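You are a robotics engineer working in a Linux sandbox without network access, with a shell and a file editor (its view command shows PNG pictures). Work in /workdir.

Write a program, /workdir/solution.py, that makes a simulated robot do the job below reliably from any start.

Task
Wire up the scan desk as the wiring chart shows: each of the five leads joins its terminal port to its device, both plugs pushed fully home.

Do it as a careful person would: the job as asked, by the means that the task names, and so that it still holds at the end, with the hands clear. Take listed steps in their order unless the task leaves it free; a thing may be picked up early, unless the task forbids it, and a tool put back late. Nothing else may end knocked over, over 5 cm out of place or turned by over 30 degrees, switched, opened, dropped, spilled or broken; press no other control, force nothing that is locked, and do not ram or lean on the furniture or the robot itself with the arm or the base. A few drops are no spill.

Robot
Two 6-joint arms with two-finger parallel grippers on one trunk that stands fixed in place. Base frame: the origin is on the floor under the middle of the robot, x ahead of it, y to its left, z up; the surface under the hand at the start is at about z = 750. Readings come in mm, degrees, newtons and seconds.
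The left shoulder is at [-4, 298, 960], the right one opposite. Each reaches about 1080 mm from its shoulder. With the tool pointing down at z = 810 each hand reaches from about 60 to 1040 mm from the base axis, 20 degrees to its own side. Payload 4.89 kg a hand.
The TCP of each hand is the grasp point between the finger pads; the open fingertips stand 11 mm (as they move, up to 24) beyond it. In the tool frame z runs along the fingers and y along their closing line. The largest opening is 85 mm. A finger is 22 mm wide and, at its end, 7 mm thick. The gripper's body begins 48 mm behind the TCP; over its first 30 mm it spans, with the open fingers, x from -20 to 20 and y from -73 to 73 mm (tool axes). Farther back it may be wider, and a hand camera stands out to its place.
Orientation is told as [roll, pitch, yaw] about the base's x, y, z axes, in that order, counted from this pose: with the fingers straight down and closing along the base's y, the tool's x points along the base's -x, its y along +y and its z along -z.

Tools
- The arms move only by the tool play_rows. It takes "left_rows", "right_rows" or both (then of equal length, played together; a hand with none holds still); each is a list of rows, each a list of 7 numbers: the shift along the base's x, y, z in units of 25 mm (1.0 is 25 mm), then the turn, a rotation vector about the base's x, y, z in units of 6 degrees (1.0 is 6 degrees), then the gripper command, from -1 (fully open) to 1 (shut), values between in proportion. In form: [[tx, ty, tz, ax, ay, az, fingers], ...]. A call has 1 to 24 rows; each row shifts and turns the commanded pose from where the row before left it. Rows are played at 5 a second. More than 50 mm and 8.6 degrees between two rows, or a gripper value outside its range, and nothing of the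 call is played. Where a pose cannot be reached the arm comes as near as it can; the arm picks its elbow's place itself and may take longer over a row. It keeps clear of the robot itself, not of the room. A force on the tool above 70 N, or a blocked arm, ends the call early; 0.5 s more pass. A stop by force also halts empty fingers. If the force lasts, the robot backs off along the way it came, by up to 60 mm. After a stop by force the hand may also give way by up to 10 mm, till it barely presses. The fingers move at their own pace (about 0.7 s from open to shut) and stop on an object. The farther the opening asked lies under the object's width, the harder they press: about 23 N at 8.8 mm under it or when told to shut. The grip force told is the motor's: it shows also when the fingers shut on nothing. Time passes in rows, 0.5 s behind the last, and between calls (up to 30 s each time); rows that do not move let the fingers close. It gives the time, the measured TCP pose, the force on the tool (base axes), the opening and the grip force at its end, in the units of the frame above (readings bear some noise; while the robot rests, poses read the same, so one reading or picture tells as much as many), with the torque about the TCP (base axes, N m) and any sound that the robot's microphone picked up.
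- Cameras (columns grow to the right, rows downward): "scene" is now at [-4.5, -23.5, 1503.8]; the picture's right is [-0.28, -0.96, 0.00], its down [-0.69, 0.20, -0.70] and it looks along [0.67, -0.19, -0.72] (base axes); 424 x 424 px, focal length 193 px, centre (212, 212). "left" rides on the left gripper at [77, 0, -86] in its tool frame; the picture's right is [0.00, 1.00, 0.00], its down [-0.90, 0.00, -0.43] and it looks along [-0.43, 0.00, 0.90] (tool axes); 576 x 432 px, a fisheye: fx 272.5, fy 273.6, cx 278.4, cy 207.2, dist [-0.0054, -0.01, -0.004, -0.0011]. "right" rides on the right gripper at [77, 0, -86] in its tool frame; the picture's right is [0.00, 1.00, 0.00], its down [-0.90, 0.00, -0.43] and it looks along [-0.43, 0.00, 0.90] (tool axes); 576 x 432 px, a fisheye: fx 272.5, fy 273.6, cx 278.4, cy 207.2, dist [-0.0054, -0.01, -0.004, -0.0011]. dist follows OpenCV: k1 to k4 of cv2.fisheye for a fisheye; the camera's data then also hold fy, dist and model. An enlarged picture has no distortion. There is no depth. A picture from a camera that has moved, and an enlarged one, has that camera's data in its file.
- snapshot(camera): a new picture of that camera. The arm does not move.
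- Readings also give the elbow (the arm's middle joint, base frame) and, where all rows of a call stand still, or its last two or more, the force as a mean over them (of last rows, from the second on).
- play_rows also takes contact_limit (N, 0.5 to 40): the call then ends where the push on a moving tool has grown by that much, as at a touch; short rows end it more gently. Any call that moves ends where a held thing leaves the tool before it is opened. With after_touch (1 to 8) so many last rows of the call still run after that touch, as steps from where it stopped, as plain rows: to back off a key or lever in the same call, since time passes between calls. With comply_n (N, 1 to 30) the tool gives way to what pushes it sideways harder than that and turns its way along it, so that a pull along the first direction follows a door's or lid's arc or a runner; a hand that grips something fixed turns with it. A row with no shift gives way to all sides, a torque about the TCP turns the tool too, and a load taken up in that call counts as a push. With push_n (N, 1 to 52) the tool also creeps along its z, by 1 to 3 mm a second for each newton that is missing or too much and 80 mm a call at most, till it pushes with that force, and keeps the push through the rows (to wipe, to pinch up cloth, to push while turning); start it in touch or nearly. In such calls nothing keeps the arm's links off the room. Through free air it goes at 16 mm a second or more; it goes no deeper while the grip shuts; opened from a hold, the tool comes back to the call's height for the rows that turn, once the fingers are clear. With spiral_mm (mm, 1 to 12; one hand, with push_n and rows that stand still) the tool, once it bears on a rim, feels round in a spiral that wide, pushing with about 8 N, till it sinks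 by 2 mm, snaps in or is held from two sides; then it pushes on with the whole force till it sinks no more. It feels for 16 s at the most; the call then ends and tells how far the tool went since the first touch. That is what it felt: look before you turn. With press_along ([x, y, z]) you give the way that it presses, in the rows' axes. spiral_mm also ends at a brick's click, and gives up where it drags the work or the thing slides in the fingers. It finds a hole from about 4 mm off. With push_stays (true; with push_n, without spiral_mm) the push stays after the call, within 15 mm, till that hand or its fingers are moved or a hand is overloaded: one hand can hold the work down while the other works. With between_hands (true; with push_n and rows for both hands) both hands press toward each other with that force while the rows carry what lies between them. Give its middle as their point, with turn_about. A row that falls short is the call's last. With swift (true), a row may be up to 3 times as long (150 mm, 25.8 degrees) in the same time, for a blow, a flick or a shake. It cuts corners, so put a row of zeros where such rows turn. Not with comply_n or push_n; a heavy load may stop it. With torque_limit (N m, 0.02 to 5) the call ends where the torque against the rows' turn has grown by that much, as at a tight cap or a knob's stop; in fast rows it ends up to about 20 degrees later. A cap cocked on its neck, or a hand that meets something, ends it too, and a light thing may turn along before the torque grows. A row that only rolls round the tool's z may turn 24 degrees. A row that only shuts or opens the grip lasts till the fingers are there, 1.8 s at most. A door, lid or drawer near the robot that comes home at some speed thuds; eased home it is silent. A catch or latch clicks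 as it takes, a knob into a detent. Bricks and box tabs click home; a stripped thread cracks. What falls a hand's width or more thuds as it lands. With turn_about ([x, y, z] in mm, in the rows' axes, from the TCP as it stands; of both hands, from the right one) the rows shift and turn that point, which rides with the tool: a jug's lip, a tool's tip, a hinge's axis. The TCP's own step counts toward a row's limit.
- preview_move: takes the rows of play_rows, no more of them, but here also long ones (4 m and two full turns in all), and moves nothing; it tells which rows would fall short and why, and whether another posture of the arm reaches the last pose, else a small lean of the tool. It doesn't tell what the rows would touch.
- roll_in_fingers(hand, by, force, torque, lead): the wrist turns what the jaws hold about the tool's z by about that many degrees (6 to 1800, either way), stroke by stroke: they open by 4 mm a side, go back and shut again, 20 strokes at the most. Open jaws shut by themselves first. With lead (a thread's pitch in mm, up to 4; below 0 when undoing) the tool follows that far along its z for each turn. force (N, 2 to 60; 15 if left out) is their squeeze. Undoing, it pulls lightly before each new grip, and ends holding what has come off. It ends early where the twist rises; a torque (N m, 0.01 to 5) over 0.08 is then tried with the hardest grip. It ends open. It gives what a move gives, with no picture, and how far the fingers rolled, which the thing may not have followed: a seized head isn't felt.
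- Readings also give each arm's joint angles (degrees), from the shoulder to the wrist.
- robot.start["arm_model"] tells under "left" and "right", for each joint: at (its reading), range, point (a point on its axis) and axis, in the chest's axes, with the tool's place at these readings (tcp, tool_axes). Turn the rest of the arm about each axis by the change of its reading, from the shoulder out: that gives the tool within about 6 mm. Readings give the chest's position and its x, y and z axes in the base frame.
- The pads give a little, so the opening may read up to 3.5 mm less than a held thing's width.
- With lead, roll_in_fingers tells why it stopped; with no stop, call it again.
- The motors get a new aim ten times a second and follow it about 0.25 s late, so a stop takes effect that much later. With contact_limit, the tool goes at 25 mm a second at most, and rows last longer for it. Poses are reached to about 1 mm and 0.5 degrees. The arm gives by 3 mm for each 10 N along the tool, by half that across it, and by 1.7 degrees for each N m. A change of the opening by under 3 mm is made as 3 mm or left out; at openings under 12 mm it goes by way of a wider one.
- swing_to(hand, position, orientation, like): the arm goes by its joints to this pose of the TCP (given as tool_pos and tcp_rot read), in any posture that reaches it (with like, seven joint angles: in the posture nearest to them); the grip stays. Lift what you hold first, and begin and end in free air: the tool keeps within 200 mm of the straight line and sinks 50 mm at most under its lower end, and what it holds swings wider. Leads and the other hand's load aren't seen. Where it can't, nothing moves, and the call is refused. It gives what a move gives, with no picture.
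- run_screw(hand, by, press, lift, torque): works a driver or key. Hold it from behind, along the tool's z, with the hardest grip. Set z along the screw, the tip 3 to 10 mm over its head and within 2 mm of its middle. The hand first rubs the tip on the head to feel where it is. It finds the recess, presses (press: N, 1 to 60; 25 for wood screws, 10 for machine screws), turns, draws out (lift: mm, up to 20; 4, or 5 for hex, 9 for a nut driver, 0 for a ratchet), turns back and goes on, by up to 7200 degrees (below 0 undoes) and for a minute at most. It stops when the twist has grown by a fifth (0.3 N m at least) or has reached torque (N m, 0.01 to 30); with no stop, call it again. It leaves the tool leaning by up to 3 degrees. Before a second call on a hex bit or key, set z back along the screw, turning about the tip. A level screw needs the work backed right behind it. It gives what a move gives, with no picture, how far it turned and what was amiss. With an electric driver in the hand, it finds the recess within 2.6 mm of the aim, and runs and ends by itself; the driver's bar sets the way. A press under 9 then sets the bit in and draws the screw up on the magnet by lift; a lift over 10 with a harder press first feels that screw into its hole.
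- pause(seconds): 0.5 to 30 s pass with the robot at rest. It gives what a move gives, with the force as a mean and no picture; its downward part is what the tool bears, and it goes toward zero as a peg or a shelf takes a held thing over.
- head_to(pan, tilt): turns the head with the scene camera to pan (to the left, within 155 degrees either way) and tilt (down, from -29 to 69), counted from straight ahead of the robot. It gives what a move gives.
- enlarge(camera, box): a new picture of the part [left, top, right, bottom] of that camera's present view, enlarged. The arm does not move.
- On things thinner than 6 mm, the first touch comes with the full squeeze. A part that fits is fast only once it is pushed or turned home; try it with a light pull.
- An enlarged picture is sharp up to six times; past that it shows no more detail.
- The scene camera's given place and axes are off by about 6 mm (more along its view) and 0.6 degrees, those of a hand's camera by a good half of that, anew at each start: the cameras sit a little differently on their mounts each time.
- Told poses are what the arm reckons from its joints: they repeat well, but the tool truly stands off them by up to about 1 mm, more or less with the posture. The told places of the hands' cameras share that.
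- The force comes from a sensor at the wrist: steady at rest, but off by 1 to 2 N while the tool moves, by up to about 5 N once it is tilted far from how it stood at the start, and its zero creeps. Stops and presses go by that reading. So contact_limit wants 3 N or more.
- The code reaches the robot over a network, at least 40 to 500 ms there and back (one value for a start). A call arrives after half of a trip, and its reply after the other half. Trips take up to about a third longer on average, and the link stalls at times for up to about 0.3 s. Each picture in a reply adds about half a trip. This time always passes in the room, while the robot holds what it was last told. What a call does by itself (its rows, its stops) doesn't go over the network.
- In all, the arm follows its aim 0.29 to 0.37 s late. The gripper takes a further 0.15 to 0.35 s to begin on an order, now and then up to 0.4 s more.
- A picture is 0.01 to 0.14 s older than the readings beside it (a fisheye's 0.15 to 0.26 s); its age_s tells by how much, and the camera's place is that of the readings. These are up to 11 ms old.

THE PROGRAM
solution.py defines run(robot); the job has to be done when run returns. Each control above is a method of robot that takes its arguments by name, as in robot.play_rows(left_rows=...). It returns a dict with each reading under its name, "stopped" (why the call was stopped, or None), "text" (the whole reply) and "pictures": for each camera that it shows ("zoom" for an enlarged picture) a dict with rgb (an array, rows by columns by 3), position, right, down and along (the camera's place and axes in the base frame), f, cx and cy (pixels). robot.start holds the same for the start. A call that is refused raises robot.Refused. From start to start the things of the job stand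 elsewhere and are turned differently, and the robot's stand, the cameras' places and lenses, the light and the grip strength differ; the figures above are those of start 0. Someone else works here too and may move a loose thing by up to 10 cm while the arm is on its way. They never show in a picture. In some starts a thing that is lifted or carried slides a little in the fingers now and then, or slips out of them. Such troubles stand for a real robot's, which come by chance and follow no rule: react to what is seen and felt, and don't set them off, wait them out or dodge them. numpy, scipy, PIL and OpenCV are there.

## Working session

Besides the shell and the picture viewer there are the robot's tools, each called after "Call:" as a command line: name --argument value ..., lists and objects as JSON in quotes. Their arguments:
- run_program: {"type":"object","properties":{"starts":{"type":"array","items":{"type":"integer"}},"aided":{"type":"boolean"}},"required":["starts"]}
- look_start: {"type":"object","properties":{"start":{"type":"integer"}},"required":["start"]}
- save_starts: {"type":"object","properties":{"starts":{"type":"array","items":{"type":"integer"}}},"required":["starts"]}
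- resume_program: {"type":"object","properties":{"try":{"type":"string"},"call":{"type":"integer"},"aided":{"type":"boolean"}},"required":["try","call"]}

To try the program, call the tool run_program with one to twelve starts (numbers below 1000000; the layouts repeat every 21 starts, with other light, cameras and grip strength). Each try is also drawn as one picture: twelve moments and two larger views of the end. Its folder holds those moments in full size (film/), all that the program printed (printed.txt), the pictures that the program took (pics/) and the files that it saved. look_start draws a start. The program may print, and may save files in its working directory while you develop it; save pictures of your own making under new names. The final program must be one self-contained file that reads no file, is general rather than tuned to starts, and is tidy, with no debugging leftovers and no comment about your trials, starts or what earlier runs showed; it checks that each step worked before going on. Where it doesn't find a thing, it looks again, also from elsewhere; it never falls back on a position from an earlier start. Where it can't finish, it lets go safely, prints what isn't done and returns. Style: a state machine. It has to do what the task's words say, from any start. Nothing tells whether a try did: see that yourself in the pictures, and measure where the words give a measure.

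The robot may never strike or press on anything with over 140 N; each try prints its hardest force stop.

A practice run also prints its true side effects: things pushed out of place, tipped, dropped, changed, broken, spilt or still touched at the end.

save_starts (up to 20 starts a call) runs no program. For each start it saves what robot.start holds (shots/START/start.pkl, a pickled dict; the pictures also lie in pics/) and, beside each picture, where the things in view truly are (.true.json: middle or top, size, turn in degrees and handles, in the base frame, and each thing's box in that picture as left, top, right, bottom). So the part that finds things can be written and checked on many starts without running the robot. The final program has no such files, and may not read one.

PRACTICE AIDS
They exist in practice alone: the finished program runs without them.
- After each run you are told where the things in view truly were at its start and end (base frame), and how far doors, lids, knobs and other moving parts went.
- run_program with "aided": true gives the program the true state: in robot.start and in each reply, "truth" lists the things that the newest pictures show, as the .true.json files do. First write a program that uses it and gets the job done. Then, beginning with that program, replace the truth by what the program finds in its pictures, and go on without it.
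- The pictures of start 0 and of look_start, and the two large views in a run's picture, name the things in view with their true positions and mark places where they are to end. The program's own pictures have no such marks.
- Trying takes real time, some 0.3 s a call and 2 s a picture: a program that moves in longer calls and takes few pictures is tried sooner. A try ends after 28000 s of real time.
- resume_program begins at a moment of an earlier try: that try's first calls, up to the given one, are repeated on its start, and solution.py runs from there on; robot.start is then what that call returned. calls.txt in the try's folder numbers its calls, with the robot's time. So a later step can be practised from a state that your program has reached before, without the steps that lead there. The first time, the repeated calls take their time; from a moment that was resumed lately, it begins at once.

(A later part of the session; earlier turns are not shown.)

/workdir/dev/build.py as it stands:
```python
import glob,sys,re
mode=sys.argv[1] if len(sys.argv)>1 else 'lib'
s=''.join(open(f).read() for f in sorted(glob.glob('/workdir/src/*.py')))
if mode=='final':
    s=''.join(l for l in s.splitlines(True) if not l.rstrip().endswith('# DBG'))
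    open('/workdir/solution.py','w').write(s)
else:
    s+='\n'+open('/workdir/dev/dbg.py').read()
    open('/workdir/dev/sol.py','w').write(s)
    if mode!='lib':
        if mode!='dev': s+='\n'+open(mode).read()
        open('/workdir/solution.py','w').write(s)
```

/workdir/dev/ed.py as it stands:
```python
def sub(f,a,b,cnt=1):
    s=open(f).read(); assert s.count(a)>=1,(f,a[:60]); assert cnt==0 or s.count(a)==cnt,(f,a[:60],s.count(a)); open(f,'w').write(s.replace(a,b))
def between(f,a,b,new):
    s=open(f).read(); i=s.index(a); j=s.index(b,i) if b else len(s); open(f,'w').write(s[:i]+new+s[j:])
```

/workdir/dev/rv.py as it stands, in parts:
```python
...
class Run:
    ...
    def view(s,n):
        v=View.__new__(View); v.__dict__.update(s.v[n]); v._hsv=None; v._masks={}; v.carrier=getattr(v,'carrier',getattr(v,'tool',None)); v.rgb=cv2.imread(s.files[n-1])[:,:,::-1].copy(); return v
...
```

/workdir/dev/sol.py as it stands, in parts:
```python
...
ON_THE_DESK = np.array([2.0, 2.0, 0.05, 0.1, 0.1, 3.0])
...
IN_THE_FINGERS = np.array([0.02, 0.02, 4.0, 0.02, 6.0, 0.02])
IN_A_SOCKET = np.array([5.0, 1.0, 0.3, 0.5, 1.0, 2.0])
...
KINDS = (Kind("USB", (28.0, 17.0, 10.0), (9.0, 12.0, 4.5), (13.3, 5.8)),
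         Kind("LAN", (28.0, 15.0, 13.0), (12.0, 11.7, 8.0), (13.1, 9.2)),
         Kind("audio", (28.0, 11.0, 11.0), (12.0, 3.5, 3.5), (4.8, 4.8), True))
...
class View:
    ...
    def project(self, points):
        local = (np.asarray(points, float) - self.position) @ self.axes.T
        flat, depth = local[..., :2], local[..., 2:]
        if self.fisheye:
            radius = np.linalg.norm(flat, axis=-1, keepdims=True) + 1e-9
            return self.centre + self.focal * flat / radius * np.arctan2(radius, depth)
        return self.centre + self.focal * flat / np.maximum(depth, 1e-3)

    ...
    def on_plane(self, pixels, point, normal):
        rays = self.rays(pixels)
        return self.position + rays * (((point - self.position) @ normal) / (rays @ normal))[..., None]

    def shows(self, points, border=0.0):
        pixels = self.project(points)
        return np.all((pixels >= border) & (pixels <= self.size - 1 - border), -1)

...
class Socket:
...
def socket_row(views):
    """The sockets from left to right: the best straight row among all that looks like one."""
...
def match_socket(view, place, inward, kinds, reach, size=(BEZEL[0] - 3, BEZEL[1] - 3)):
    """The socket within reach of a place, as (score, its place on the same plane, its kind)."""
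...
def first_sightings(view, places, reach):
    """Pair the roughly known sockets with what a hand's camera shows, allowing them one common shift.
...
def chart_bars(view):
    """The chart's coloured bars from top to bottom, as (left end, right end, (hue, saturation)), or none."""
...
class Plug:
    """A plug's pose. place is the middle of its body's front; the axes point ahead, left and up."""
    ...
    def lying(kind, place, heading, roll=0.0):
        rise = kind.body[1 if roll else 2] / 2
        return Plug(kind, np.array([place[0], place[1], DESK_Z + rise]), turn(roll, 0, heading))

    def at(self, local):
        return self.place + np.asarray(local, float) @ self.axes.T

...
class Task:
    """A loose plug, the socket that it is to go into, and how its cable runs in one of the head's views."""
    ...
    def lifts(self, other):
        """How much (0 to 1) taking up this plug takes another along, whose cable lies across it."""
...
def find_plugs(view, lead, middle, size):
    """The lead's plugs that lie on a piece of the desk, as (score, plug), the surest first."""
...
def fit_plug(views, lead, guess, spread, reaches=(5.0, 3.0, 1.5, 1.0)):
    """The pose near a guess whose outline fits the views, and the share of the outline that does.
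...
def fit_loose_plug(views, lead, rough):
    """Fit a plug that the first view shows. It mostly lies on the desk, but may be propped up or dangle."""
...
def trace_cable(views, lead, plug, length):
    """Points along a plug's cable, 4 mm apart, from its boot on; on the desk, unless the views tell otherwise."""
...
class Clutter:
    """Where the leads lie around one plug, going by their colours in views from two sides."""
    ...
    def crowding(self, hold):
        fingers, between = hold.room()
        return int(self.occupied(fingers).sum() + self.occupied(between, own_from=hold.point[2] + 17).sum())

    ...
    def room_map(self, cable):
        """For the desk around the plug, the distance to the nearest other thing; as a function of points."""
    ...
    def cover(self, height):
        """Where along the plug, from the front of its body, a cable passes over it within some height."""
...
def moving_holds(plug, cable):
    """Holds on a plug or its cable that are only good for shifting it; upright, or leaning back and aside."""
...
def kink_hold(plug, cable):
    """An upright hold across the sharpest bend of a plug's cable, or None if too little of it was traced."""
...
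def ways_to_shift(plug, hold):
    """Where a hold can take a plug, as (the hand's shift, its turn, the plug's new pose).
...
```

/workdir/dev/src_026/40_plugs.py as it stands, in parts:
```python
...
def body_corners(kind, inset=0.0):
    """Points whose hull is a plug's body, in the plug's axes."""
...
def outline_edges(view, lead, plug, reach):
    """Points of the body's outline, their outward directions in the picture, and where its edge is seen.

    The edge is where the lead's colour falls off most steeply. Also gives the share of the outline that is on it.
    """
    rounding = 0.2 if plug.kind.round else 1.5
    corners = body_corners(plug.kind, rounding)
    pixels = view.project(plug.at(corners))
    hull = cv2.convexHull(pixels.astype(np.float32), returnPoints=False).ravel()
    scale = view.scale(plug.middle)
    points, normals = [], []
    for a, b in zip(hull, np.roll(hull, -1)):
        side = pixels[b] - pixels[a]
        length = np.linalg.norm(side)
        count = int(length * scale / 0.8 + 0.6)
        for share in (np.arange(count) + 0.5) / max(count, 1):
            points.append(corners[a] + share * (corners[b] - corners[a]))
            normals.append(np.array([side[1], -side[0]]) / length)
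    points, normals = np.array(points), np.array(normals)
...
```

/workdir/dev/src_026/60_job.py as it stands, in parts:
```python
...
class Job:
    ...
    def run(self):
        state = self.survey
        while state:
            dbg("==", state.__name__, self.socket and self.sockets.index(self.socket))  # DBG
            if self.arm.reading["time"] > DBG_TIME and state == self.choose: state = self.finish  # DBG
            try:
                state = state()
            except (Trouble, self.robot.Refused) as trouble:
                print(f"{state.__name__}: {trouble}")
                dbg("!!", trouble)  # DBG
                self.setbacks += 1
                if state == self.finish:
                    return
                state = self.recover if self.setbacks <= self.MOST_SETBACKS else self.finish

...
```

View /workdir/runs/026_start73/film.png

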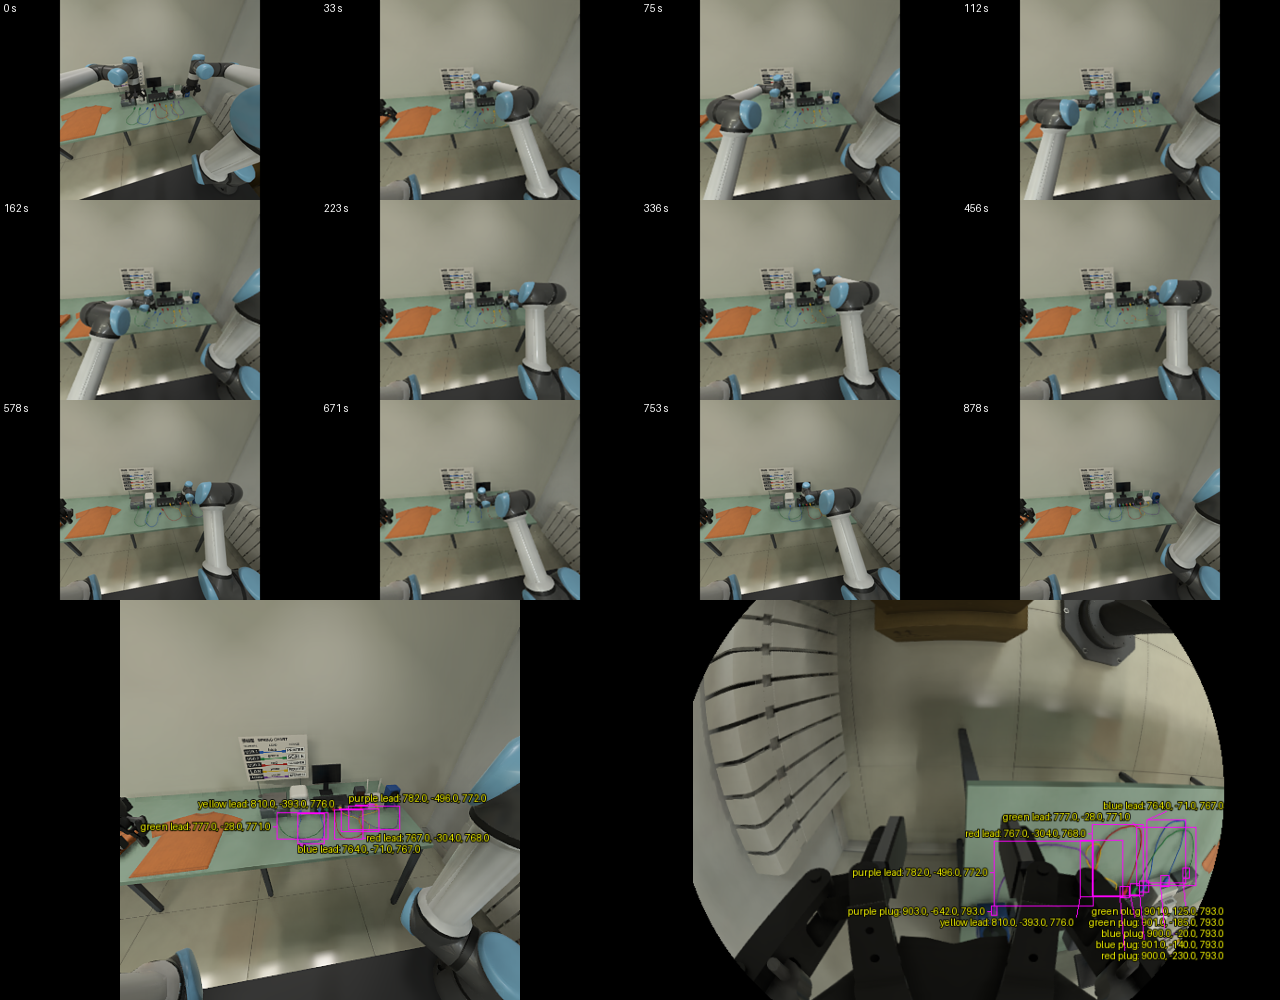

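```bash
cd /workdir && cat > dev/fuzz.py <<'E'
import sys,traceback,warnings,collections; sys.path.insert(0,'/workdir/dev')
from rv import *
import os; os.chdir('/tmp')
rng=np.random.default_rng(int(sys.argv[1])); errs=collections.Counter(); n=0
warnings.simplefilter('error')
import time; t0=time.time()
runs=[d.split('/')[-1] for d in glob.glob('/workdir/runs/026_*')]
while time.time()-t0<200:
    r=Run(runs[rng.integers(len(runs))]); wides=[int(l.split()[1]) for l in r.log if l.startswith('   wide')]
    w=wides[rng.integers(len(wides))]; wide,close=r.view(w),r.view(w+1)
    leads=[r.lead(i) for i in range(5)]
    for l in leads: l.sockets=[Socket(np.array([914.,y,792]),l.kind,filled=bool(rng.integers(2))) for y in (-200,-400)]
    lead=leads[rng.integers(5)]; c=close.on_plane(close.size/2,755*Z,Z)+rng.normal(size=3)*[1,1,0]*rng.choice([5,40,120])
    rough=Plug.lying(lead.kind,c,rng.uniform(-180,180)); n+=1
    try:
        find_plugs(wide,lead,rough.middle,(320,320))
        plug,share=fit_loose_plug([wide,close],lead,rough)
        for sp in (ON_THE_DESK,IN_THE_FINGERS,IN_A_SOCKET): fit_plug([close],lead,rough,sp)
        cl=Clutter([wide,close],plug,lead,leads); cl.cover(36)
        cable=trace_cable([wide,close],lead,plug,200); hs=moving_holds(plug,cable); [cl.crowding(h) for h in hs[::9]]
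        room=cl.room_map(cable); [room(g.at(np.zeros((2,3)))) for _,_,g in list(ways_to_shift(plug,hs[-1]))[::50]]
        k=kink_hold(plug,trace_cable([close],lead,plug,80)); k and cl.crowding(k)
        a,b=Task(lead,lead.sockets[0],rough,[wide]),Task(leads[0],leads[0].sockets[0],plug,[wide]); a.lifts(b)
        match_socket(close,c,X,KINDS,2.5); chart_bars(close); socket_row([close]); first_sightings(close,np.array([[914.,-200,792],[914.,-250,792]]),75.)
    except Exception as e:
        errs[' | '.join(traceback.format_exc().splitlines()[-4:])[:400]]+=1
print(n,*errs.items(),sep='\n')
E
python dev/build.py lib; nproc; for i in 1 2 3; do python dev/fuzz.py $i > /tmp/fz$i.txt 2>&1 & done; wait; cat /tmp/fz?.txt
```

```text
2
Exception ignored in: <_io.FileIO name='/workdir/runs/026_start47/views.pkl' mode='rb' closefd=True>
Traceback (most recent call last):
  File "/workdir/dev/rv.py", line 7, in __init__
    s.d='/workdir/runs/'+name+'/'; s.v=pickle.load(open(s.d+'views.pkl','rb'))
ResourceWarning: unclosed file <_io.BufferedReader name='/workdir/runs/026_start47/views.pkl'>
Exception ignored in: <_io.FileIO name='/workdir/runs/026_start47/log.txt' mode='rb' closefd=True>
Traceback (most recent call last):
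  File "/workdir/dev/rv.py", line 9, in __init__
    s.log=open(s.d+'log.txt').read().split('\n')
ResourceWarning: unclosed file <_io.TextIOWrapper name='/workdir/runs/026_start47/log.txt' mode='r' encoding='UTF-8'>
Exception ignored in: <_io.FileIO name='/workdir/runs/026_start43/views.pkl' mode='rb' closefd=True>
Traceback (most recent call last):
  File "/workdir/dev/rv.py", line 7, in __init__
    s.d='/workdir/runs/'+name+'/'; s.v=pickle.load(open(s.d+'views.pkl','rb'))
ResourceWarning: unclosed file <_io.BufferedReader name='/workdir/runs/026_start43/views.pkl'>
Exception ignored in: <_io.FileIO name='/workdir/runs/026_start43/log.txt' mode='rb' closefd=True>
Traceback (most recent call last):
  File "/workdir/dev/rv.py", line 9, in __init__
    s.log=open(s.d+'log.txt').read().split('\n')
ResourceWarning: unclosed file <_io.TextIOWrapper name='/workdir/runs/026_start43/log.txt' mode='r' encoding='UTF-8'>
Exception ignored in: <_io.FileIO name='/workdir/runs/026_start47/views.pkl' mode='rb' closefd=True>
Traceback (most recent call last):
  File "/workdir/dev/rv.py", line 7, in __init__
    s.d='/workdir/runs/'+name+'/'; s.v=pickle.load(open(s.d+'views.pkl','rb'))
ResourceWarning: unclosed file <_io.BufferedReader name='/workdir/runs/026_start47/views.pkl'>
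Exception ignored in: <_io.FileIO name='/workdir/runs/026_start47/log.txt' mode='rb' closefd=True>
Traceback (most recent call last):
  File "/workdir/dev/rv.py", line 9, in __init__
    s.log=open(s.d+'log.txt').read().split('\n')
ResourceWarning: unclosed file <_io.TextIOWrapper name='/workdir/runs/026_start47/log.txt' mode='r' encoding='UTF-8'>
Exception ignored in: <_io.FileIO name='/workdir/runs/026_start62/views.pkl' mode='rb' closefd=True>
Traceback (most recent call last):
  File "/workdir/dev/rv.py", line 7, in __init__
    s.d='/workdir/runs/'+name+'/'; s.v=pickle.load(open(s.d+'views.pkl','rb'))
ResourceWarning: unclosed file <_io.BufferedReader name='/workdir/runs/026_start62/views.pkl'>
Exception ignored in: <_io.FileIO name='/workdir/runs/026_start62/log.txt' mode='rb' closefd=True>
Traceback (most recent call last):
  File "/workdir/dev/rv.py", line 9, in __init__
    s.log=open(s.d+'log.txt').read().split('\n')
ResourceWarning: unclosed file <_io.TextIOWrapper name='/workdir/runs/026_start62/log.txt' mode='r' encoding='UTF-8'>
Exception ignored in: <_io.FileIO name='/workdir/runs/026_start73/views.pkl' mode='rb' closefd=True>
Traceback (most recent call last):
  File "/workdir/dev/rv.py", line 7, in __init__
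    s.d='/workdir/runs/'+name+'/'; s.v=pickle.load(open(s.d+'views.pkl','rb'))
ResourceWarning: unclosed file <_io.BufferedReader name='/workdir/runs/026_start73/views.pkl'>
Exception ignored in: <_io.FileIO name='/workdir/runs/026_start73/log.txt' mode='rb' closefd=True>
Traceback (most recent call last):
  File "/workdir/dev/rv.py", line 9, in __init__
    s.log=open(s.d+'log.txt').read().split('\n')
ResourceWarning: unclosed file <_io.TextIOWrapper name='/workdir/runs/026_start73/log.txt' mode='r' encoding='UTF-8'>
Exception ignored in: <_io.FileIO name='/workdir/runs/026_start76/views.pkl' mode='rb' closefd=True>
Traceback (most recent call last):
  File "/workdir/dev/rv.py", line 7, in __init__
    s.d='/workdir/runs/'+name+'/'; s.v=pickle.load(open(s.d+'views.pkl','rb'))
ResourceWarning: unclosed file <_io.BufferedReader name='/workdir/runs/026_start76/views.pkl'>
Exception ignored in: <_io.FileIO name='/workdir/runs/026_start76/log.txt' mode='rb' closefd=True>
Traceback (most recent call last):
  File "/workdir/dev/rv.py", line 9, in __init__
    s.log=open(s.d+'log.txt').read().split('\n')
ResourceWarning: unclosed file <_io.TextIOWrapper name='/workdir/runs/026_start76/log.txt' mode='r' encoding='UTF-8'>
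Exception ignored in: <_io.FileIO name='/workdir/runs/026_start59/views.pkl' mode='rb' closefd=True>
Traceback (most recent call last):
  File "/workdir/dev/rv.py", line 7, in __init__
    s.d='/workdir/runs/'+name+'/'; s.v=pickle.load(open(s.d+'views.pkl','rb'))
ResourceWarning: unclosed file <_io.BufferedReader name='/workdir/runs/026_start59/views.pkl'>
Exception ignored in: <_io.FileIO name='/workdir/runs/026_start59/log.txt' mode='rb' closefd=True>
Traceback (most recent call last):
  File "/workdir/dev/rv.py", line 9, in __init__
    s.log=open(s.d+'log.txt').read().split('\n')
ResourceWarning: unclosed file <_io.TextIOWrapper name='/workdir/runs/026_start59/log.txt' mode='r' encoding='UTF-8'>
Exception ignored in: <_io.FileIO name='/workdir/runs/026_start81/views.pkl' mode='rb' closefd=True>
Traceback (most recent call last):
  File "/workdir/dev/rv.py", line 7, in __init__
    s.d='/workdir/runs/'+name+'/'; s.v=pickle.load(open(s.d+'views.pkl','rb'))
ResourceWarning: unclosed file <_io.BufferedReader name='/workdir/runs/026_start81/views.pkl'>
Exception ignored in: <_io.FileIO name='/workdir/runs/026_start81/log.txt' mode='rb' closefd=True>
Traceback (most recent call last):
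  File "/workdir/dev/rv.py", line 9, in __init__
    s.log=open(s.d+'log.txt').read().split('\n')
ResourceWarning: unclosed file <_io.TextIOWrapper name='/workdir/runs/026_start81/log.txt' mode='r' encoding='UTF-8'>
Exception ignored in: <_io.FileIO name='/workdir/runs/026_start51/views.pkl' mode='rb' closefd=True>
Traceback (most recent call last):
  File "/workdir/dev/rv.py", line 7, in __init__
    s.d='/workdir/runs/'+name+'/'; s.v=pickle.load(open(s.d+'views.pkl','rb'))
ResourceWarning: unclosed file <_io.BufferedReader name='/workdir/runs/026_start51/views.pkl'>
Exception ignored in: <_io.FileIO name='/workdir/runs/026_start51/log.txt' mode='rb' closefd=True>
Traceback (most recent call last):
  File "/workdir/dev/rv.py", line 9, in __init__
    s.log=open(s.d+'log.txt').read().split('\n')
ResourceWarning: unclosed file <_io.TextIOWrapper name='/workdir/runs/026_start51/log.txt' mode='r' encoding='UTF-8'>
Exception ignored in: <_io.FileIO name='/workdir/runs/026_start73/views.pkl' mode='rb' closefd=True>
Traceback (most recent call last):
  File "/workdir/dev/rv.py", line 7, in __init__
    s.d='/workdir/runs/'+name+'/'; s.v=pickle.load(open(s.d+'views.pkl','rb'))
ResourceWarning: unclosed file <_io.BufferedReader name='/workdir/runs/026_start73/views.pkl'>
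Exception ignored in: <_io.FileIO name='/workdir/runs/026_start73/log.txt' mode='rb' closefd=True>
Traceback (most recent call last):
  File "/workdir/dev/rv.py", line 9, in __init__
    s.log=open(s.d+'log.txt').read().split('\n')
ResourceWarning: unclosed file <_io.TextIOWrapper name='/workdir/runs/026_start73/log.txt' mode='r' encoding='UTF-8'>
Exception ignored in: <_io.FileIO name='/workdir/runs/026_start58/views.pkl' mode='rb' closefd=True>
Traceback (most recent call last):
  File "/workdir/dev/rv.py", line 7, in __init__
    s.d='/workdir/runs/'+name+'/'; s.v=pickle.load(open(s.d+'views.pkl','rb'))
ResourceWarning: unclosed file <_io.BufferedReader name='/workdir/runs/026_start58/views.pkl'>
Exception ignored in: <_io.FileIO name='/workdir/runs/026_start58/log.txt' mode='rb' closefd=True>
Traceback (most recent call last):
  File "/workdir/dev/rv.py", line 9, in __init__
    s.log=open(s.d+'log.txt').read().split('\n')
ResourceWarning: unclosed file <_io.TextIOWrapper name='/workdir/runs/026_start58/log.txt' mode='r' encoding='UTF-8'>
Exception ignored in: <_io.FileIO name='/workdir/runs/026_start59/views.pkl' mode='rb' closefd=True>
Traceback (most recent call last):
  File "/workdir/dev/rv.py", line 7, in __init__
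    s.d='/workdir/runs/'+name+'/'; s.v=pickle.load(open(s.d+'views.pkl','rb'))
ResourceWarning: unclosed file <_io.BufferedReader name='/workdir/runs/026_start59/views.pkl'>
Exception ignored in: <_io.FileIO name='/workdir/runs/026_start59/log.txt' mode='rb' closefd=True>
Traceback (most recent call last):
  File "/workdir/dev/rv.py", line 9, in __init__
    s.log=open(s.d+'log.txt').read().split('\n')
ResourceWarning: unclosed file <_io.TextIOWrapper name='/workdir/runs/026_start59/log.txt' mode='r' encoding='UTF-8'>
Exception ignored in: <_io.FileIO name='/workdir/runs/026_start43/views.pkl' mode='rb' closefd=True>
Traceback (most recent call last):
  File "/workdir/dev/rv.py", line 7, in __init__
    s.d='/workdir/runs/'+name+'/'; s.v=pickle.load(open(s.d+'views.pkl','rb'))
ResourceWarning: unclosed file <_io.BufferedReader name='/workdir/runs/026_start43/views.pkl'>
Exception ignored in: <_io.FileIO name='/workdir/runs/026_start43/log.txt' mode='rb' closefd=True>
Traceback (most recent call last):
  File "/workdir/dev/rv.py", line 9, in __init__
    s.log=open(s.d+'log.txt').read().split('\n')
ResourceWarning: unclosed file <_io.TextIOWrapper name='/workdir/runs/026_start43/log.txt' mode='r' encoding='UTF-8'>
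Exception ignored in: <_io.FileIO name='/workdir/runs/026_start43/views.pkl' mode='rb' closefd=True>
Traceback (most recent call last):
  File "/workdir/dev/rv.py", line 7, in __init__
    s.d='/workdir/runs/'+name+'/'; s.v=pickle.load(open(s.d+'views.pkl','rb'))
ResourceWarning: unclosed file <_io.BufferedReader name='/workdir/runs/026_start43/views.pkl'>
Exception ignored in: <_io.FileIO name='/workdir/runs/026_start43/log.txt' mode='rb' closefd=True>
Traceback (most recent call last):
  File "/workdir/dev/rv.py", line 9, in __init__
    s.log=open(s.d+'log.txt').read().split('\n')
ResourceWarning: unclosed file <_io.TextIOWrapper name='/workdir/runs/026_start43/log.txt' mode='r' encoding='UTF-8'>
Exception ignored in: <_io.FileIO name='/workdir/runs/026_start81/views.pkl' mode='rb' closefd=True>
Traceback (most recent call last):
  File "/workdir/dev/rv.py", line 7, in __init__
    s.d='/workdir/runs/'+name+'/'; s.v=pickle.load(open(s.d+'views.pkl','rb'))
ResourceWarning: unclosed file <_io.BufferedReader name='/workdir/runs/026_start81/views.pkl'>
Exception ignored in: <_io.FileIO name='/workdir/runs/026_start81/log.txt' mode='rb' closefd=True>
Traceback (most recent call last):
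  File "/workdir/dev/rv.py", line 9, in __init__
    s.log=open(s.d+'log.txt').read().split('\n')
ResourceWarning: unclosed file <_io.TextIOWrapper name='/workdir/runs/026_start81/log.txt' mode='r' encoding='UTF-8'>
Exception ignored in: <_io.FileIO name='/workdir/runs/026_start57/views.pkl' mode='rb' closefd=True>
Traceback (most recent call last):
  File "/workdir/dev/rv.py", line 7, in __init__
    s.d='/workdir/runs/'+name+'/'; s.v=pickle.load(open(s.d+'views.pkl','rb'))
ResourceWarning: unclosed file <_io.BufferedReader name='/workdir/runs/026_start57/views.pkl'>
Exception ignored in: <_io.FileIO name='/workdir/runs/026_start57/log.txt' mode='rb' closefd=True>
Traceback (most recent call last):
  File "/workdir/dev/rv.py", line 9, in __init__
    s.log=open(s.d+'log.txt').read().split('\n')
ResourceWarning: unclosed file <_io.TextIOWrapper name='/workdir/runs/026_start57/log.txt' mode='r' encoding='UTF-8'>
Exception ignored in: <_io.FileIO name='/workdir/runs/026_start76/views.pkl' mode='rb' closefd=True>
Traceback (most recent call last):
  File "/workdir/dev/rv.py", line 7, in __init__
    s.d='/workdir/runs/'+name+'/'; s.v=pickle.load(open(s.d+'views.pkl','rb'))
ResourceWarning: unclosed file <_io.BufferedReader name='/workdir/runs/026_start76/views.pkl'>
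Exception ignored in: <_io.FileIO name='/workdir/runs/026_start76/log.txt' mode='rb' closefd=True>
Traceback (most recent call last):
  File "/workdir/dev/rv.py", line 9, in __init__
    s.log=open(s.d+'log.txt').read().split('\n')
ResourceWarning: unclosed file <_io.TextIOWrapper name='/workdir/runs/026_start76/log.txt' mode='r' encoding='UTF-8'>
Exception ignored in: <_io.FileIO name='/workdir/runs/026_start76/views.pkl' mode='rb' closefd=True>
Traceback (most recent call last):
  File "/workdir/dev/rv.py", line 7, in __init__
    s.d='/workdir/runs/'+name+'/'; s.v=pickle.load(open(s.d+'views.pkl','rb'))
ResourceWarning: unclosed file <_io.BufferedReader name='/workdir/runs/026_start76/views.pkl'>
Exception ignored in: <_io.FileIO name='/workdir/runs/026_start76/log.txt' mode='rb' closefd=True>
Traceback (most recent call last):
  File "/workdir/dev/rv.py", line 9, in __init__
    s.log=open(s.d+'log.txt').read().split('\n')
ResourceWarning: unclosed file <_io.TextIOWrapper name='/workdir/runs/026_start76/log.txt' mode='r' encoding='UTF-8'>
Exception ignored in: <_io.FileIO name='/workdir/runs/026_start57/views.pkl' mode='rb' closefd=True>
Traceback (most recent call last):
  File "/workdir/dev/rv.py", line 7, in __init__
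    s.d='/workdir/runs/'+name+'/'; s.v=pickle.load(open(s.d+'views.pkl','rb'))
ResourceWarning: unclosed file <_io.BufferedReader name='/workdir/runs/026_start57/views.pkl'>
Exception ignored in: <_io.FileIO name='/workdir/runs/026_start57/log.txt' mode='rb' closefd=True>
Traceback (most recent call last):
  File "/workdir/dev/rv.py", line 9, in __init__
    s.log=open(s.d+'log.txt').read().split('\n')
ResourceWarning: unclosed file <_io.TextIOWrapper name='/workdir/runs/026_start57/log.txt' mode='r' encoding='UTF-8'>
Exception ignored in: <_io.FileIO name='/workdir/runs/026_start43/views.pkl' mode='rb' closefd=True>
Traceback (most recent call last):
  File "/workdir/dev/rv.py", line 7, in __init__
    s.d='/workdir/runs/'+name+'/'; s.v=pickle.load(open(s.d+'views.pkl','rb'))
ResourceWarning: unclosed file <_io.BufferedReader name='/workdir/runs/026_start43/views.pkl'>
Exception ignored in: <_io.FileIO name='/workdir/runs/026_start43/log.txt' mode='rb' closefd=True>
Traceback (most recent call last):
  File "/workdir/dev/rv.py", line 9, in __init__
    s.log=open(s.d+'log.txt').read().split('\n')
ResourceWarning: unclosed file <_io.TextIOWrapper name='/workdir/runs/026_start43/log.txt' mode='r' encoding='UTF-8'>
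Exception ignored in: <_io.FileIO name='/workdir/runs/026_start51/views.pkl' mode='rb' closefd=True>
Traceback (most recent call last):
  File "/workdir/dev/rv.py", line 7, in __init__
    s.d='/workdir/runs/'+name+'/'; s.v=pickle.load(open(s.d+'views.pkl','rb'))
ResourceWarning: unclosed file <_io.BufferedReader name='/workdir/runs/026_start51/views.pkl'>
Exception ignored in: <_io.FileIO name='/workdir/runs/026_start51/log.txt' mode='rb' closefd=True>
Traceback (most recent call last):
  File "/workdir/dev/rv.py", line 9, in __init__
    s.log=open(s.d+'log.txt').read().split('\n')
ResourceWarning: unclosed file <_io.TextIOWrapper name='/workdir/runs/026_start51/log.txt' mode='r' encoding='UTF-8'>
Exception ignored in: <_io.FileIO name='/workdir/runs/026_start81/views.pkl' mode='rb' closefd=True>
Traceback (most recent call last):
< truncated lines 214-2153 >
...26_start62/log.txt' mode='r' encoding='UTF-8'>
Exception ignored in: <_io.FileIO name='/workdir/runs/026_start43/views.pkl' mode='rb' closefd=True>
Traceback (most recent call last):
  File "/workdir/dev/rv.py", line 7, in __init__
    s.d='/workdir/runs/'+name+'/'; s.v=pickle.load(open(s.d+'views.pkl','rb'))
ResourceWarning: unclosed file <_io.BufferedReader name='/workdir/runs/026_start43/views.pkl'>
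Exception ignored in: <_io.FileIO name='/workdir/runs/026_start43/log.txt' mode='rb' closefd=True>
Traceback (most recent call last):
  File "/workdir/dev/rv.py", line 9, in __init__
    s.log=open(s.d+'log.txt').read().split('\n')
ResourceWarning: unclosed file <_io.TextIOWrapper name='/workdir/runs/026_start43/log.txt' mode='r' encoding='UTF-8'>
Exception ignored in: <_io.FileIO name='/workdir/runs/026_start73/views.pkl' mode='rb' closefd=True>
Traceback (most recent call last):
  File "/workdir/dev/rv.py", line 7, in __init__
    s.d='/workdir/runs/'+name+'/'; s.v=pickle.load(open(s.d+'views.pkl','rb'))
ResourceWarning: unclosed file <_io.BufferedReader name='/workdir/runs/026_start73/views.pkl'>
Exception ignored in: <_io.FileIO name='/workdir/runs/026_start73/log.txt' mode='rb' closefd=True>
Traceback (most recent call last):
  File "/workdir/dev/rv.py", line 9, in __init__
    s.log=open(s.d+'log.txt').read().split('\n')
ResourceWarning: unclosed file <_io.TextIOWrapper name='/workdir/runs/026_start73/log.txt' mode='r' encoding='UTF-8'>
Exception ignored in: <_io.FileIO name='/workdir/runs/026_start59/views.pkl' mode='rb' closefd=True>
Traceback (most recent call last):
  File "/workdir/dev/rv.py", line 7, in __init__
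    s.d='/workdir/runs/'+name+'/'; s.v=pickle.load(open(s.d+'views.pkl','rb'))
ResourceWarning: unclosed file <_io.BufferedReader name='/workdir/runs/026_start59/views.pkl'>
Exception ignored in: <_io.FileIO name='/workdir/runs/026_start59/log.txt' mode='rb' closefd=True>
Traceback (most recent call last):
  File "/workdir/dev/rv.py", line 9, in __init__
    s.log=open(s.d+'log.txt').read().split('\n')
ResourceWarning: unclosed file <_io.TextIOWrapper name='/workdir/runs/026_start59/log.txt' mode='r' encoding='UTF-8'>
Exception ignored in: <_io.FileIO name='/workdir/runs/026_start58/views.pkl' mode='rb' closefd=True>
Traceback (most recent call last):
  File "/workdir/dev/rv.py", line 7, in __init__
    s.d='/workdir/runs/'+name+'/'; s.v=pickle.load(open(s.d+'views.pkl','rb'))
ResourceWarning: unclosed file <_io.BufferedReader name='/workdir/runs/026_start58/views.pkl'>
Exception ignored in: <_io.FileIO name='/workdir/runs/026_start58/log.txt' mode='rb' closefd=True>
Traceback (most recent call last):
  File "/workdir/dev/rv.py", line 9, in __init__
    s.log=open(s.d+'log.txt').read().split('\n')
ResourceWarning: unclosed file <_io.TextIOWrapper name='/workdir/runs/026_start58/log.txt' mode='r' encoding='UTF-8'>
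Exception ignored in: <_io.FileIO name='/workdir/runs/026_start43/views.pkl' mode='rb' closefd=True>
Traceback (most recent call last):
  File "/workdir/dev/rv.py", line 7, in __init__
    s.d='/workdir/runs/'+name+'/'; s.v=pickle.load(open(s.d+'views.pkl','rb'))
ResourceWarning: unclosed file <_io.BufferedReader name='/workdir/runs/026_start43/views.pkl'>
Exception ignored in: <_io.FileIO name='/workdir/runs/026_start43/log.txt' mode='rb' closefd=True>
Traceback (most recent call last):
  File "/workdir/dev/rv.py", line 9, in __init__
    s.log=open(s.d+'log.txt').read().split('\n')
ResourceWarning: unclosed file <_io.TextIOWrapper name='/workdir/runs/026_start43/log.txt' mode='r' encoding='UTF-8'>
Exception ignored in: <_io.FileIO name='/workdir/runs/026_start44/views.pkl' mode='rb' closefd=True>
Traceback (most recent call last):
  File "/workdir/dev/rv.py", line 7, in __init__
    s.d='/workdir/runs/'+name+'/'; s.v=pickle.load(open(s.d+'views.pkl','rb'))
ResourceWarning: unclosed file <_io.BufferedReader name='/workdir/runs/026_start44/views.pkl'>
Exception ignored in: <_io.FileIO name='/workdir/runs/026_start44/log.txt' mode='rb' closefd=True>
Traceback (most recent call last):
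  File "/workdir/dev/rv.py", line 9, in __init__
    s.log=open(s.d+'log.txt').read().split('\n')
ResourceWarning: unclosed file <_io.TextIOWrapper name='/workdir/runs/026_start44/log.txt' mode='r' encoding='UTF-8'>
Exception ignored in: <_io.FileIO name='/workdir/runs/026_start76/views.pkl' mode='rb' closefd=True>
Traceback (most recent call last):
  File "/workdir/dev/rv.py", line 7, in __init__
    s.d='/workdir/runs/'+name+'/'; s.v=pickle.load(open(s.d+'views.pkl','rb'))
ResourceWarning: unclosed file <_io.BufferedReader name='/workdir/runs/026_start76/views.pkl'>
Exception ignored in: <_io.FileIO name='/workdir/runs/026_start76/log.txt' mode='rb' closefd=True>
Traceback (most recent call last):
  File "/workdir/dev/rv.py", line 9, in __init__
    s.log=open(s.d+'log.txt').read().split('\n')
ResourceWarning: unclosed file <_io.TextIOWrapper name='/workdir/runs/026_start76/log.txt' mode='r' encoding='UTF-8'>
Exception ignored in: <_io.FileIO name='/workdir/runs/026_start47/views.pkl' mode='rb' closefd=True>
Traceback (most recent call last):
  File "/workdir/dev/rv.py", line 7, in __init__
    s.d='/workdir/runs/'+name+'/'; s.v=pickle.load(open(s.d+'views.pkl','rb'))
ResourceWarning: unclosed file <_io.BufferedReader name='/workdir/runs/026_start47/views.pkl'>
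Exception ignored in: <_io.FileIO name='/workdir/runs/026_start47/log.txt' mode='rb' closefd=True>
Traceback (most recent call last):
  File "/workdir/dev/rv.py", line 9, in __init__
    s.log=open(s.d+'log.txt').read().split('\n')
ResourceWarning: unclosed file <_io.TextIOWrapper name='/workdir/runs/026_start47/log.txt' mode='r' encoding='UTF-8'>
Exception ignored in: <_io.FileIO name='/workdir/runs/026_start44/views.pkl' mode='rb' closefd=True>
Traceback (most recent call last):
  File "/workdir/dev/rv.py", line 7, in __init__
    s.d='/workdir/runs/'+name+'/'; s.v=pickle.load(open(s.d+'views.pkl','rb'))
ResourceWarning: unclosed file <_io.BufferedReader name='/workdir/runs/026_start44/views.pkl'>
Exception ignored in: <_io.FileIO name='/workdir/runs/026_start44/log.txt' mode='rb' closefd=True>
Traceback (most recent call last):
  File "/workdir/dev/rv.py", line 9, in __init__
    s.log=open(s.d+'log.txt').read().split('\n')
ResourceWarning: unclosed file <_io.TextIOWrapper name='/workdir/runs/026_start44/log.txt' mode='r' encoding='UTF-8'>
Exception ignored in: <_io.FileIO name='/workdir/runs/026_start43/views.pkl' mode='rb' closefd=True>
Traceback (most recent call last):
  File "/workdir/dev/rv.py", line 7, in __init__
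    s.d='/workdir/runs/'+name+'/'; s.v=pickle.load(open(s.d+'views.pkl','rb'))
ResourceWarning: unclosed file <_io.BufferedReader name='/workdir/runs/026_start43/views.pkl'>
Exception ignored in: <_io.FileIO name='/workdir/runs/026_start43/log.txt' mode='rb' closefd=True>
Traceback (most recent call last):
  File "/workdir/dev/rv.py", line 9, in __init__
    s.log=open(s.d+'log.txt').read().split('\n')
ResourceWarning: unclosed file <_io.TextIOWrapper name='/workdir/runs/026_start43/log.txt' mode='r' encoding='UTF-8'>
Exception ignored in: <_io.FileIO name='/workdir/runs/026_start43/views.pkl' mode='rb' closefd=True>
Traceback (most recent call last):
  File "/workdir/dev/rv.py", line 7, in __init__
    s.d='/workdir/runs/'+name+'/'; s.v=pickle.load(open(s.d+'views.pkl','rb'))
ResourceWarning: unclosed file <_io.BufferedReader name='/workdir/runs/026_start43/views.pkl'>
Exception ignored in: <_io.FileIO name='/workdir/runs/026_start43/log.txt' mode='rb' closefd=True>
Traceback (most recent call last):
  File "/workdir/dev/rv.py", line 9, in __init__
    s.log=open(s.d+'log.txt').read().split('\n')
ResourceWarning: unclosed file <_io.TextIOWrapper name='/workdir/runs/026_start43/log.txt' mode='r' encoding='UTF-8'>
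Exception ignored in: <_io.FileIO name='/workdir/runs/026_start47/views.pkl' mode='rb' closefd=True>
Traceback (most recent call last):
  File "/workdir/dev/rv.py", line 7, in __init__
    s.d='/workdir/runs/'+name+'/'; s.v=pickle.load(open(s.d+'views.pkl','rb'))
ResourceWarning: unclosed file <_io.BufferedReader name='/workdir/runs/026_start47/views.pkl'>
Exception ignored in: <_io.FileIO name='/workdir/runs/026_start47/log.txt' mode='rb' closefd=True>
Traceback (most recent call last):
  File "/workdir/dev/rv.py", line 9, in __init__
    s.log=open(s.d+'log.txt').read().split('\n')
ResourceWarning: unclosed file <_io.TextIOWrapper name='/workdir/runs/026_start47/log.txt' mode='r' encoding='UTF-8'>
Exception ignored in: <_io.FileIO name='/workdir/runs/026_start62/views.pkl' mode='rb' closefd=True>
Traceback (most recent call last):
  File "/workdir/dev/rv.py", line 7, in __init__
    s.d='/workdir/runs/'+name+'/'; s.v=pickle.load(open(s.d+'views.pkl','rb'))
ResourceWarning: unclosed file <_io.BufferedReader name='/workdir/runs/026_start62/views.pkl'>
Exception ignored in: <_io.FileIO name='/workdir/runs/026_start62/log.txt' mode='rb' closefd=True>
Traceback (most recent call last):
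  File "/workdir/dev/rv.py", line 9, in __init__
    s.log=open(s.d+'log.txt').read().split('\n')
ResourceWarning: unclosed file <_io.TextIOWrapper name='/workdir/runs/026_start62/log.txt' mode='r' encoding='UTF-8'>
Exception ignored in: <_io.FileIO name='/workdir/runs/026_start44/views.pkl' mode='rb' closefd=True>
Traceback (most recent call last):
  File "/workdir/dev/rv.py", line 7, in __init__
    s.d='/workdir/runs/'+name+'/'; s.v=pickle.load(open(s.d+'views.pkl','rb'))
ResourceWarning: unclosed file <_io.BufferedReader name='/workdir/runs/026_start44/views.pkl'>
Exception ignored in: <_io.FileIO name='/workdir/runs/026_start44/log.txt' mode='rb' closefd=True>
Traceback (most recent call last):
  File "/workdir/dev/rv.py", line 9, in __init__
    s.log=open(s.d+'log.txt').read().split('\n')
ResourceWarning: unclosed file <_io.TextIOWrapper name='/workdir/runs/026_start44/log.txt' mode='r' encoding='UTF-8'>
Exception ignored in: <_io.FileIO name='/workdir/runs/026_start57/views.pkl' mode='rb' closefd=True>
Traceback (most recent call last):
  File "/workdir/dev/rv.py", line 7, in __init__
    s.d='/workdir/runs/'+name+'/'; s.v=pickle.load(open(s.d+'views.pkl','rb'))
ResourceWarning: unclosed file <_io.BufferedReader name='/workdir/runs/026_start57/views.pkl'>
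Exception ignored in: <_io.FileIO name='/workdir/runs/026_start57/log.txt' mode='rb' closefd=True>
Traceback (most recent call last):
  File "/workdir/dev/rv.py", line 9, in __init__
    s.log=open(s.d+'log.txt').read().split('\n')
ResourceWarning: unclosed file <_io.TextIOWrapper name='/workdir/runs/026_start57/log.txt' mode='r' encoding='UTF-8'>
Exception ignored in: <_io.FileIO name='/workdir/runs/026_start73/views.pkl' mode='rb' closefd=True>
Traceback (most recent call last):
  File "/workdir/dev/rv.py", line 7, in __init__
    s.d='/workdir/runs/'+name+'/'; s.v=pickle.load(open(s.d+'views.pkl','rb'))
ResourceWarning: unclosed file <_io.BufferedReader name='/workdir/runs/026_start73/views.pkl'>
Exception ignored in: <_io.FileIO name='/workdir/runs/026_start73/log.txt' mode='rb' closefd=True>
Traceback (most recent call last):
  File "/workdir/dev/rv.py", line 9, in __init__
    s.log=open(s.d+'log.txt').read().split('\n')
ResourceWarning: unclosed file <_io.TextIOWrapper name='/workdir/runs/026_start73/log.txt' mode='r' encoding='UTF-8'>
Exception ignored in: <_io.FileIO name='/workdir/runs/026_start76/views.pkl' mode='rb' closefd=True>
Traceback (most recent call last):
  File "/workdir/dev/rv.py", line 7, in __init__
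    s.d='/workdir/runs/'+name+'/'; s.v=pickle.load(open(s.d+'views.pkl','rb'))
ResourceWarning: unclosed file <_io.BufferedReader name='/workdir/runs/026_start76/views.pkl'>
Exception ignored in: <_io.FileIO name='/workdir/runs/026_start76/log.txt' mode='rb' closefd=True>
Traceback (most recent call last):
  File "/workdir/dev/rv.py", line 9, in __init__
    s.log=open(s.d+'log.txt').read().split('\n')
ResourceWarning: unclosed file <_io.TextIOWrapper name='/workdir/runs/026_start76/log.txt' mode='r' encoding='UTF-8'>
Exception ignored in: <_io.FileIO name='/workdir/runs/026_start58/views.pkl' mode='rb' closefd=True>
Traceback (most recent call last):
  File "/workdir/dev/rv.py", line 7, in __init__
    s.d='/workdir/runs/'+name+'/'; s.v=pickle.load(open(s.d+'views.pkl','rb'))
ResourceWarning: unclosed file <_io.BufferedReader name='/workdir/runs/026_start58/views.pkl'>
Exception ignored in: <_io.FileIO name='/workdir/runs/026_start58/log.txt' mode='rb' closefd=True>
Traceback (most recent call last):
  File "/workdir/dev/rv.py", line 9, in __init__
    s.log=open(s.d+'log.txt').read().split('\n')
ResourceWarning: unclosed file <_io.TextIOWrapper name='/workdir/runs/026_start58/log.txt' mode='r' encoding='UTF-8'>
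Exception ignored in: <_io.FileIO name='/workdir/runs/026_start62/views.pkl' mode='rb' closefd=True>
Traceback (most recent call last):
  File "/workdir/dev/rv.py", line 7, in __init__
    s.d='/workdir/runs/'+name+'/'; s.v=pickle.load(open(s.d+'views.pkl','rb'))
ResourceWarning: unclosed file <_io.BufferedReader name='/workdir/runs/026_start62/views.pkl'>
Exception ignored in: <_io.FileIO name='/workdir/runs/026_start62/log.txt' mode='rb' closefd=True>
Traceback (most recent call last):
  File "/workdir/dev/rv.py", line 9, in __init__
    s.log=open(s.d+'log.txt').read().split('\n')
ResourceWarning: unclosed file <_io.TextIOWrapper name='/workdir/runs/026_start62/log.txt' mode='r' encoding='UTF-8'>
Exception ignored in: <_io.FileIO name='/workdir/runs/026_start76/views.pkl' mode='rb' closefd=True>
Traceback (most recent call last):
  File "/workdir/dev/rv.py", line 7, in __init__
    s.d='/workdir/runs/'+name+'/'; s.v=pickle.load(open(s.d+'views.pkl','rb'))
ResourceWarning: unclosed file <_io.BufferedReader name='/workdir/runs/026_start76/views.pkl'>
Exception ignored in: <_io.FileIO name='/workdir/runs/026_start76/log.txt' mode='rb' closefd=True>
Traceback (most recent call last):
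  File "/workdir/dev/rv.py", line 9, in __init__
    s.log=open(s.d+'log.txt').read().split('\n')
ResourceWarning: unclosed file <_io.TextIOWrapper name='/workdir/runs/026_start76/log.txt' mode='r' encoding='UTF-8'>
81
('  File "/workdir/dev/sol.py", line 397, in at |     return self.place + np.asarray(local, float) @ self.axes.T |                         ~~~~~~~~~~~~~~~~~~~~~~~~~^~~~~~~~~~~~~ | ValueError: matmul: Input operand 1 has a mismatch in its core dimension 0, with gufunc signature (n?,k),(k,m?)->(n?,m?) (size 3 is different from 0)', 2)
('    own, other, tint = (cv2.remap(image, *lines.astype(np.float32).transpose(2, 0, 1), cv2.INTER_LINEAR) for image in ( |                         ~~~~~~~~~^^^^^^^^^^^^^^^^^^^^^^^^^^^^^^^^^^^^^^^^^^^^^^^^^^^^^^^^^^^^^^^^^^^^^^^ | cv2.error: OpenCV(4.12.0) /io/opencv/modules/imgproc/src/imgwarp.cpp:1713: error: (-215:Assertion failed) dst.cols < SHRT_MAX && dst.rows < SHRT_MAX && src.cols < SHRT_MAX', 1)
```

```bash
cd /workdir && sed -i "s/warnings.simplefilter('error')/warnings.simplefilter('error',RuntimeWarning)/" dev/fuzz.py; grep -h -E "^\(|^[0-9]+$" /tmp/fz?.txt | cut -c1-330
```

```text
76
78
81
('  File "/workdir/dev/sol.py", line 397, in at |     return self.place + np.asarray(local, float) @ self.axes.T |                         ~~~~~~~~~~~~~~~~~~~~~~~~~^~~~~~~~~~~~~ | ValueError: matmul: Input operand 1 has a mismatch in its core dimension 0, with gufunc signature (n?,k),(k,m?)->(n?,m?) (size 3 is different from 0)'
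('    own, other, tint = (cv2.remap(image, *lines.astype(np.float32).transpose(2, 0, 1), cv2.INTER_LINEAR) for image in ( |                         ~~~~~~~~~^^^^^^^^^^^^^^^^^^^^^^^^^^^^^^^^^^^^^^^^^^^^^^^^^^^^^^^^^^^^^^^^^^^^^^^ | cv2.error: OpenCV(4.12.0) /io/opencv/modules/imgproc/src/imgwarp.cpp:1713: error: (-215:Assertion f
```

```bash
cd /workdir && python - <<'E'
import sys; sys.path.insert(0,'dev')
from ed import *
sub('src/40_plugs.py','''    corners = body_corners(plug.kind, rounding)
    pixels = view.project(plug.at(corners))
''','''    corners = body_corners(plug.kind, rounding)
    if not view.shows(plug.at(corners)).any():
        return np.empty((0, 3)), np.empty((0, 2)), np.empty((0, 2)), 0.0
    pixels = view.project(plug.at(corners))
''')
E
python dev/build.py lib; for i in 3 4; do python dev/fuzz.py $i > /tmp/fz$i.txt 2>&1 & done; wait; cut -c1-330 /tmp/fz3.txt /tmp/fz4.txt | head -20
```

```text
127
("                              (0, 0), 1.0 / view.scale(plug.middle)) for view in views] |                               ^^^^^^^^^^^^^^^^^^^^^^^^^^^^^^^^^^^^^^ | cv2.error: OpenCV(4.12.0) /io/opencv/modules/imgproc/src/smooth.dispatch.cpp:293: error: (-215:Assertion failed) ksize.width > 0 && ksize.width % 2 == 1 && ksize.heigh
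134
("                              (0, 0), 1.0 / view.scale(plug.middle)) for view in views] |                               ^^^^^^^^^^^^^^^^^^^^^^^^^^^^^^^^^^^^^^ | cv2.error: OpenCV(4.12.0) /io/opencv/modules/imgproc/src/smooth.dispatch.cpp:293: error: (-215:Assertion failed) ksize.width > 0 && ksize.width % 2 == 1 && ksize.heigh
```

```bash
cd /workdir && python - <<'E'
import sys; sys.path.insert(0,'dev')
from ed import *
sub('src/60_job.py','''            except (Trouble, self.robot.Refused) as trouble:
''','''            except (Trouble, self.robot.Refused, ValueError, cv2.error) as trouble:     # the last two: a senseless fit
''')
E
awk 'length>120 && !/# DBG$/ {print FILENAME": "FNR": "$0}' src/*.py; python dev/build.py dev
```

```text
(no output)
```

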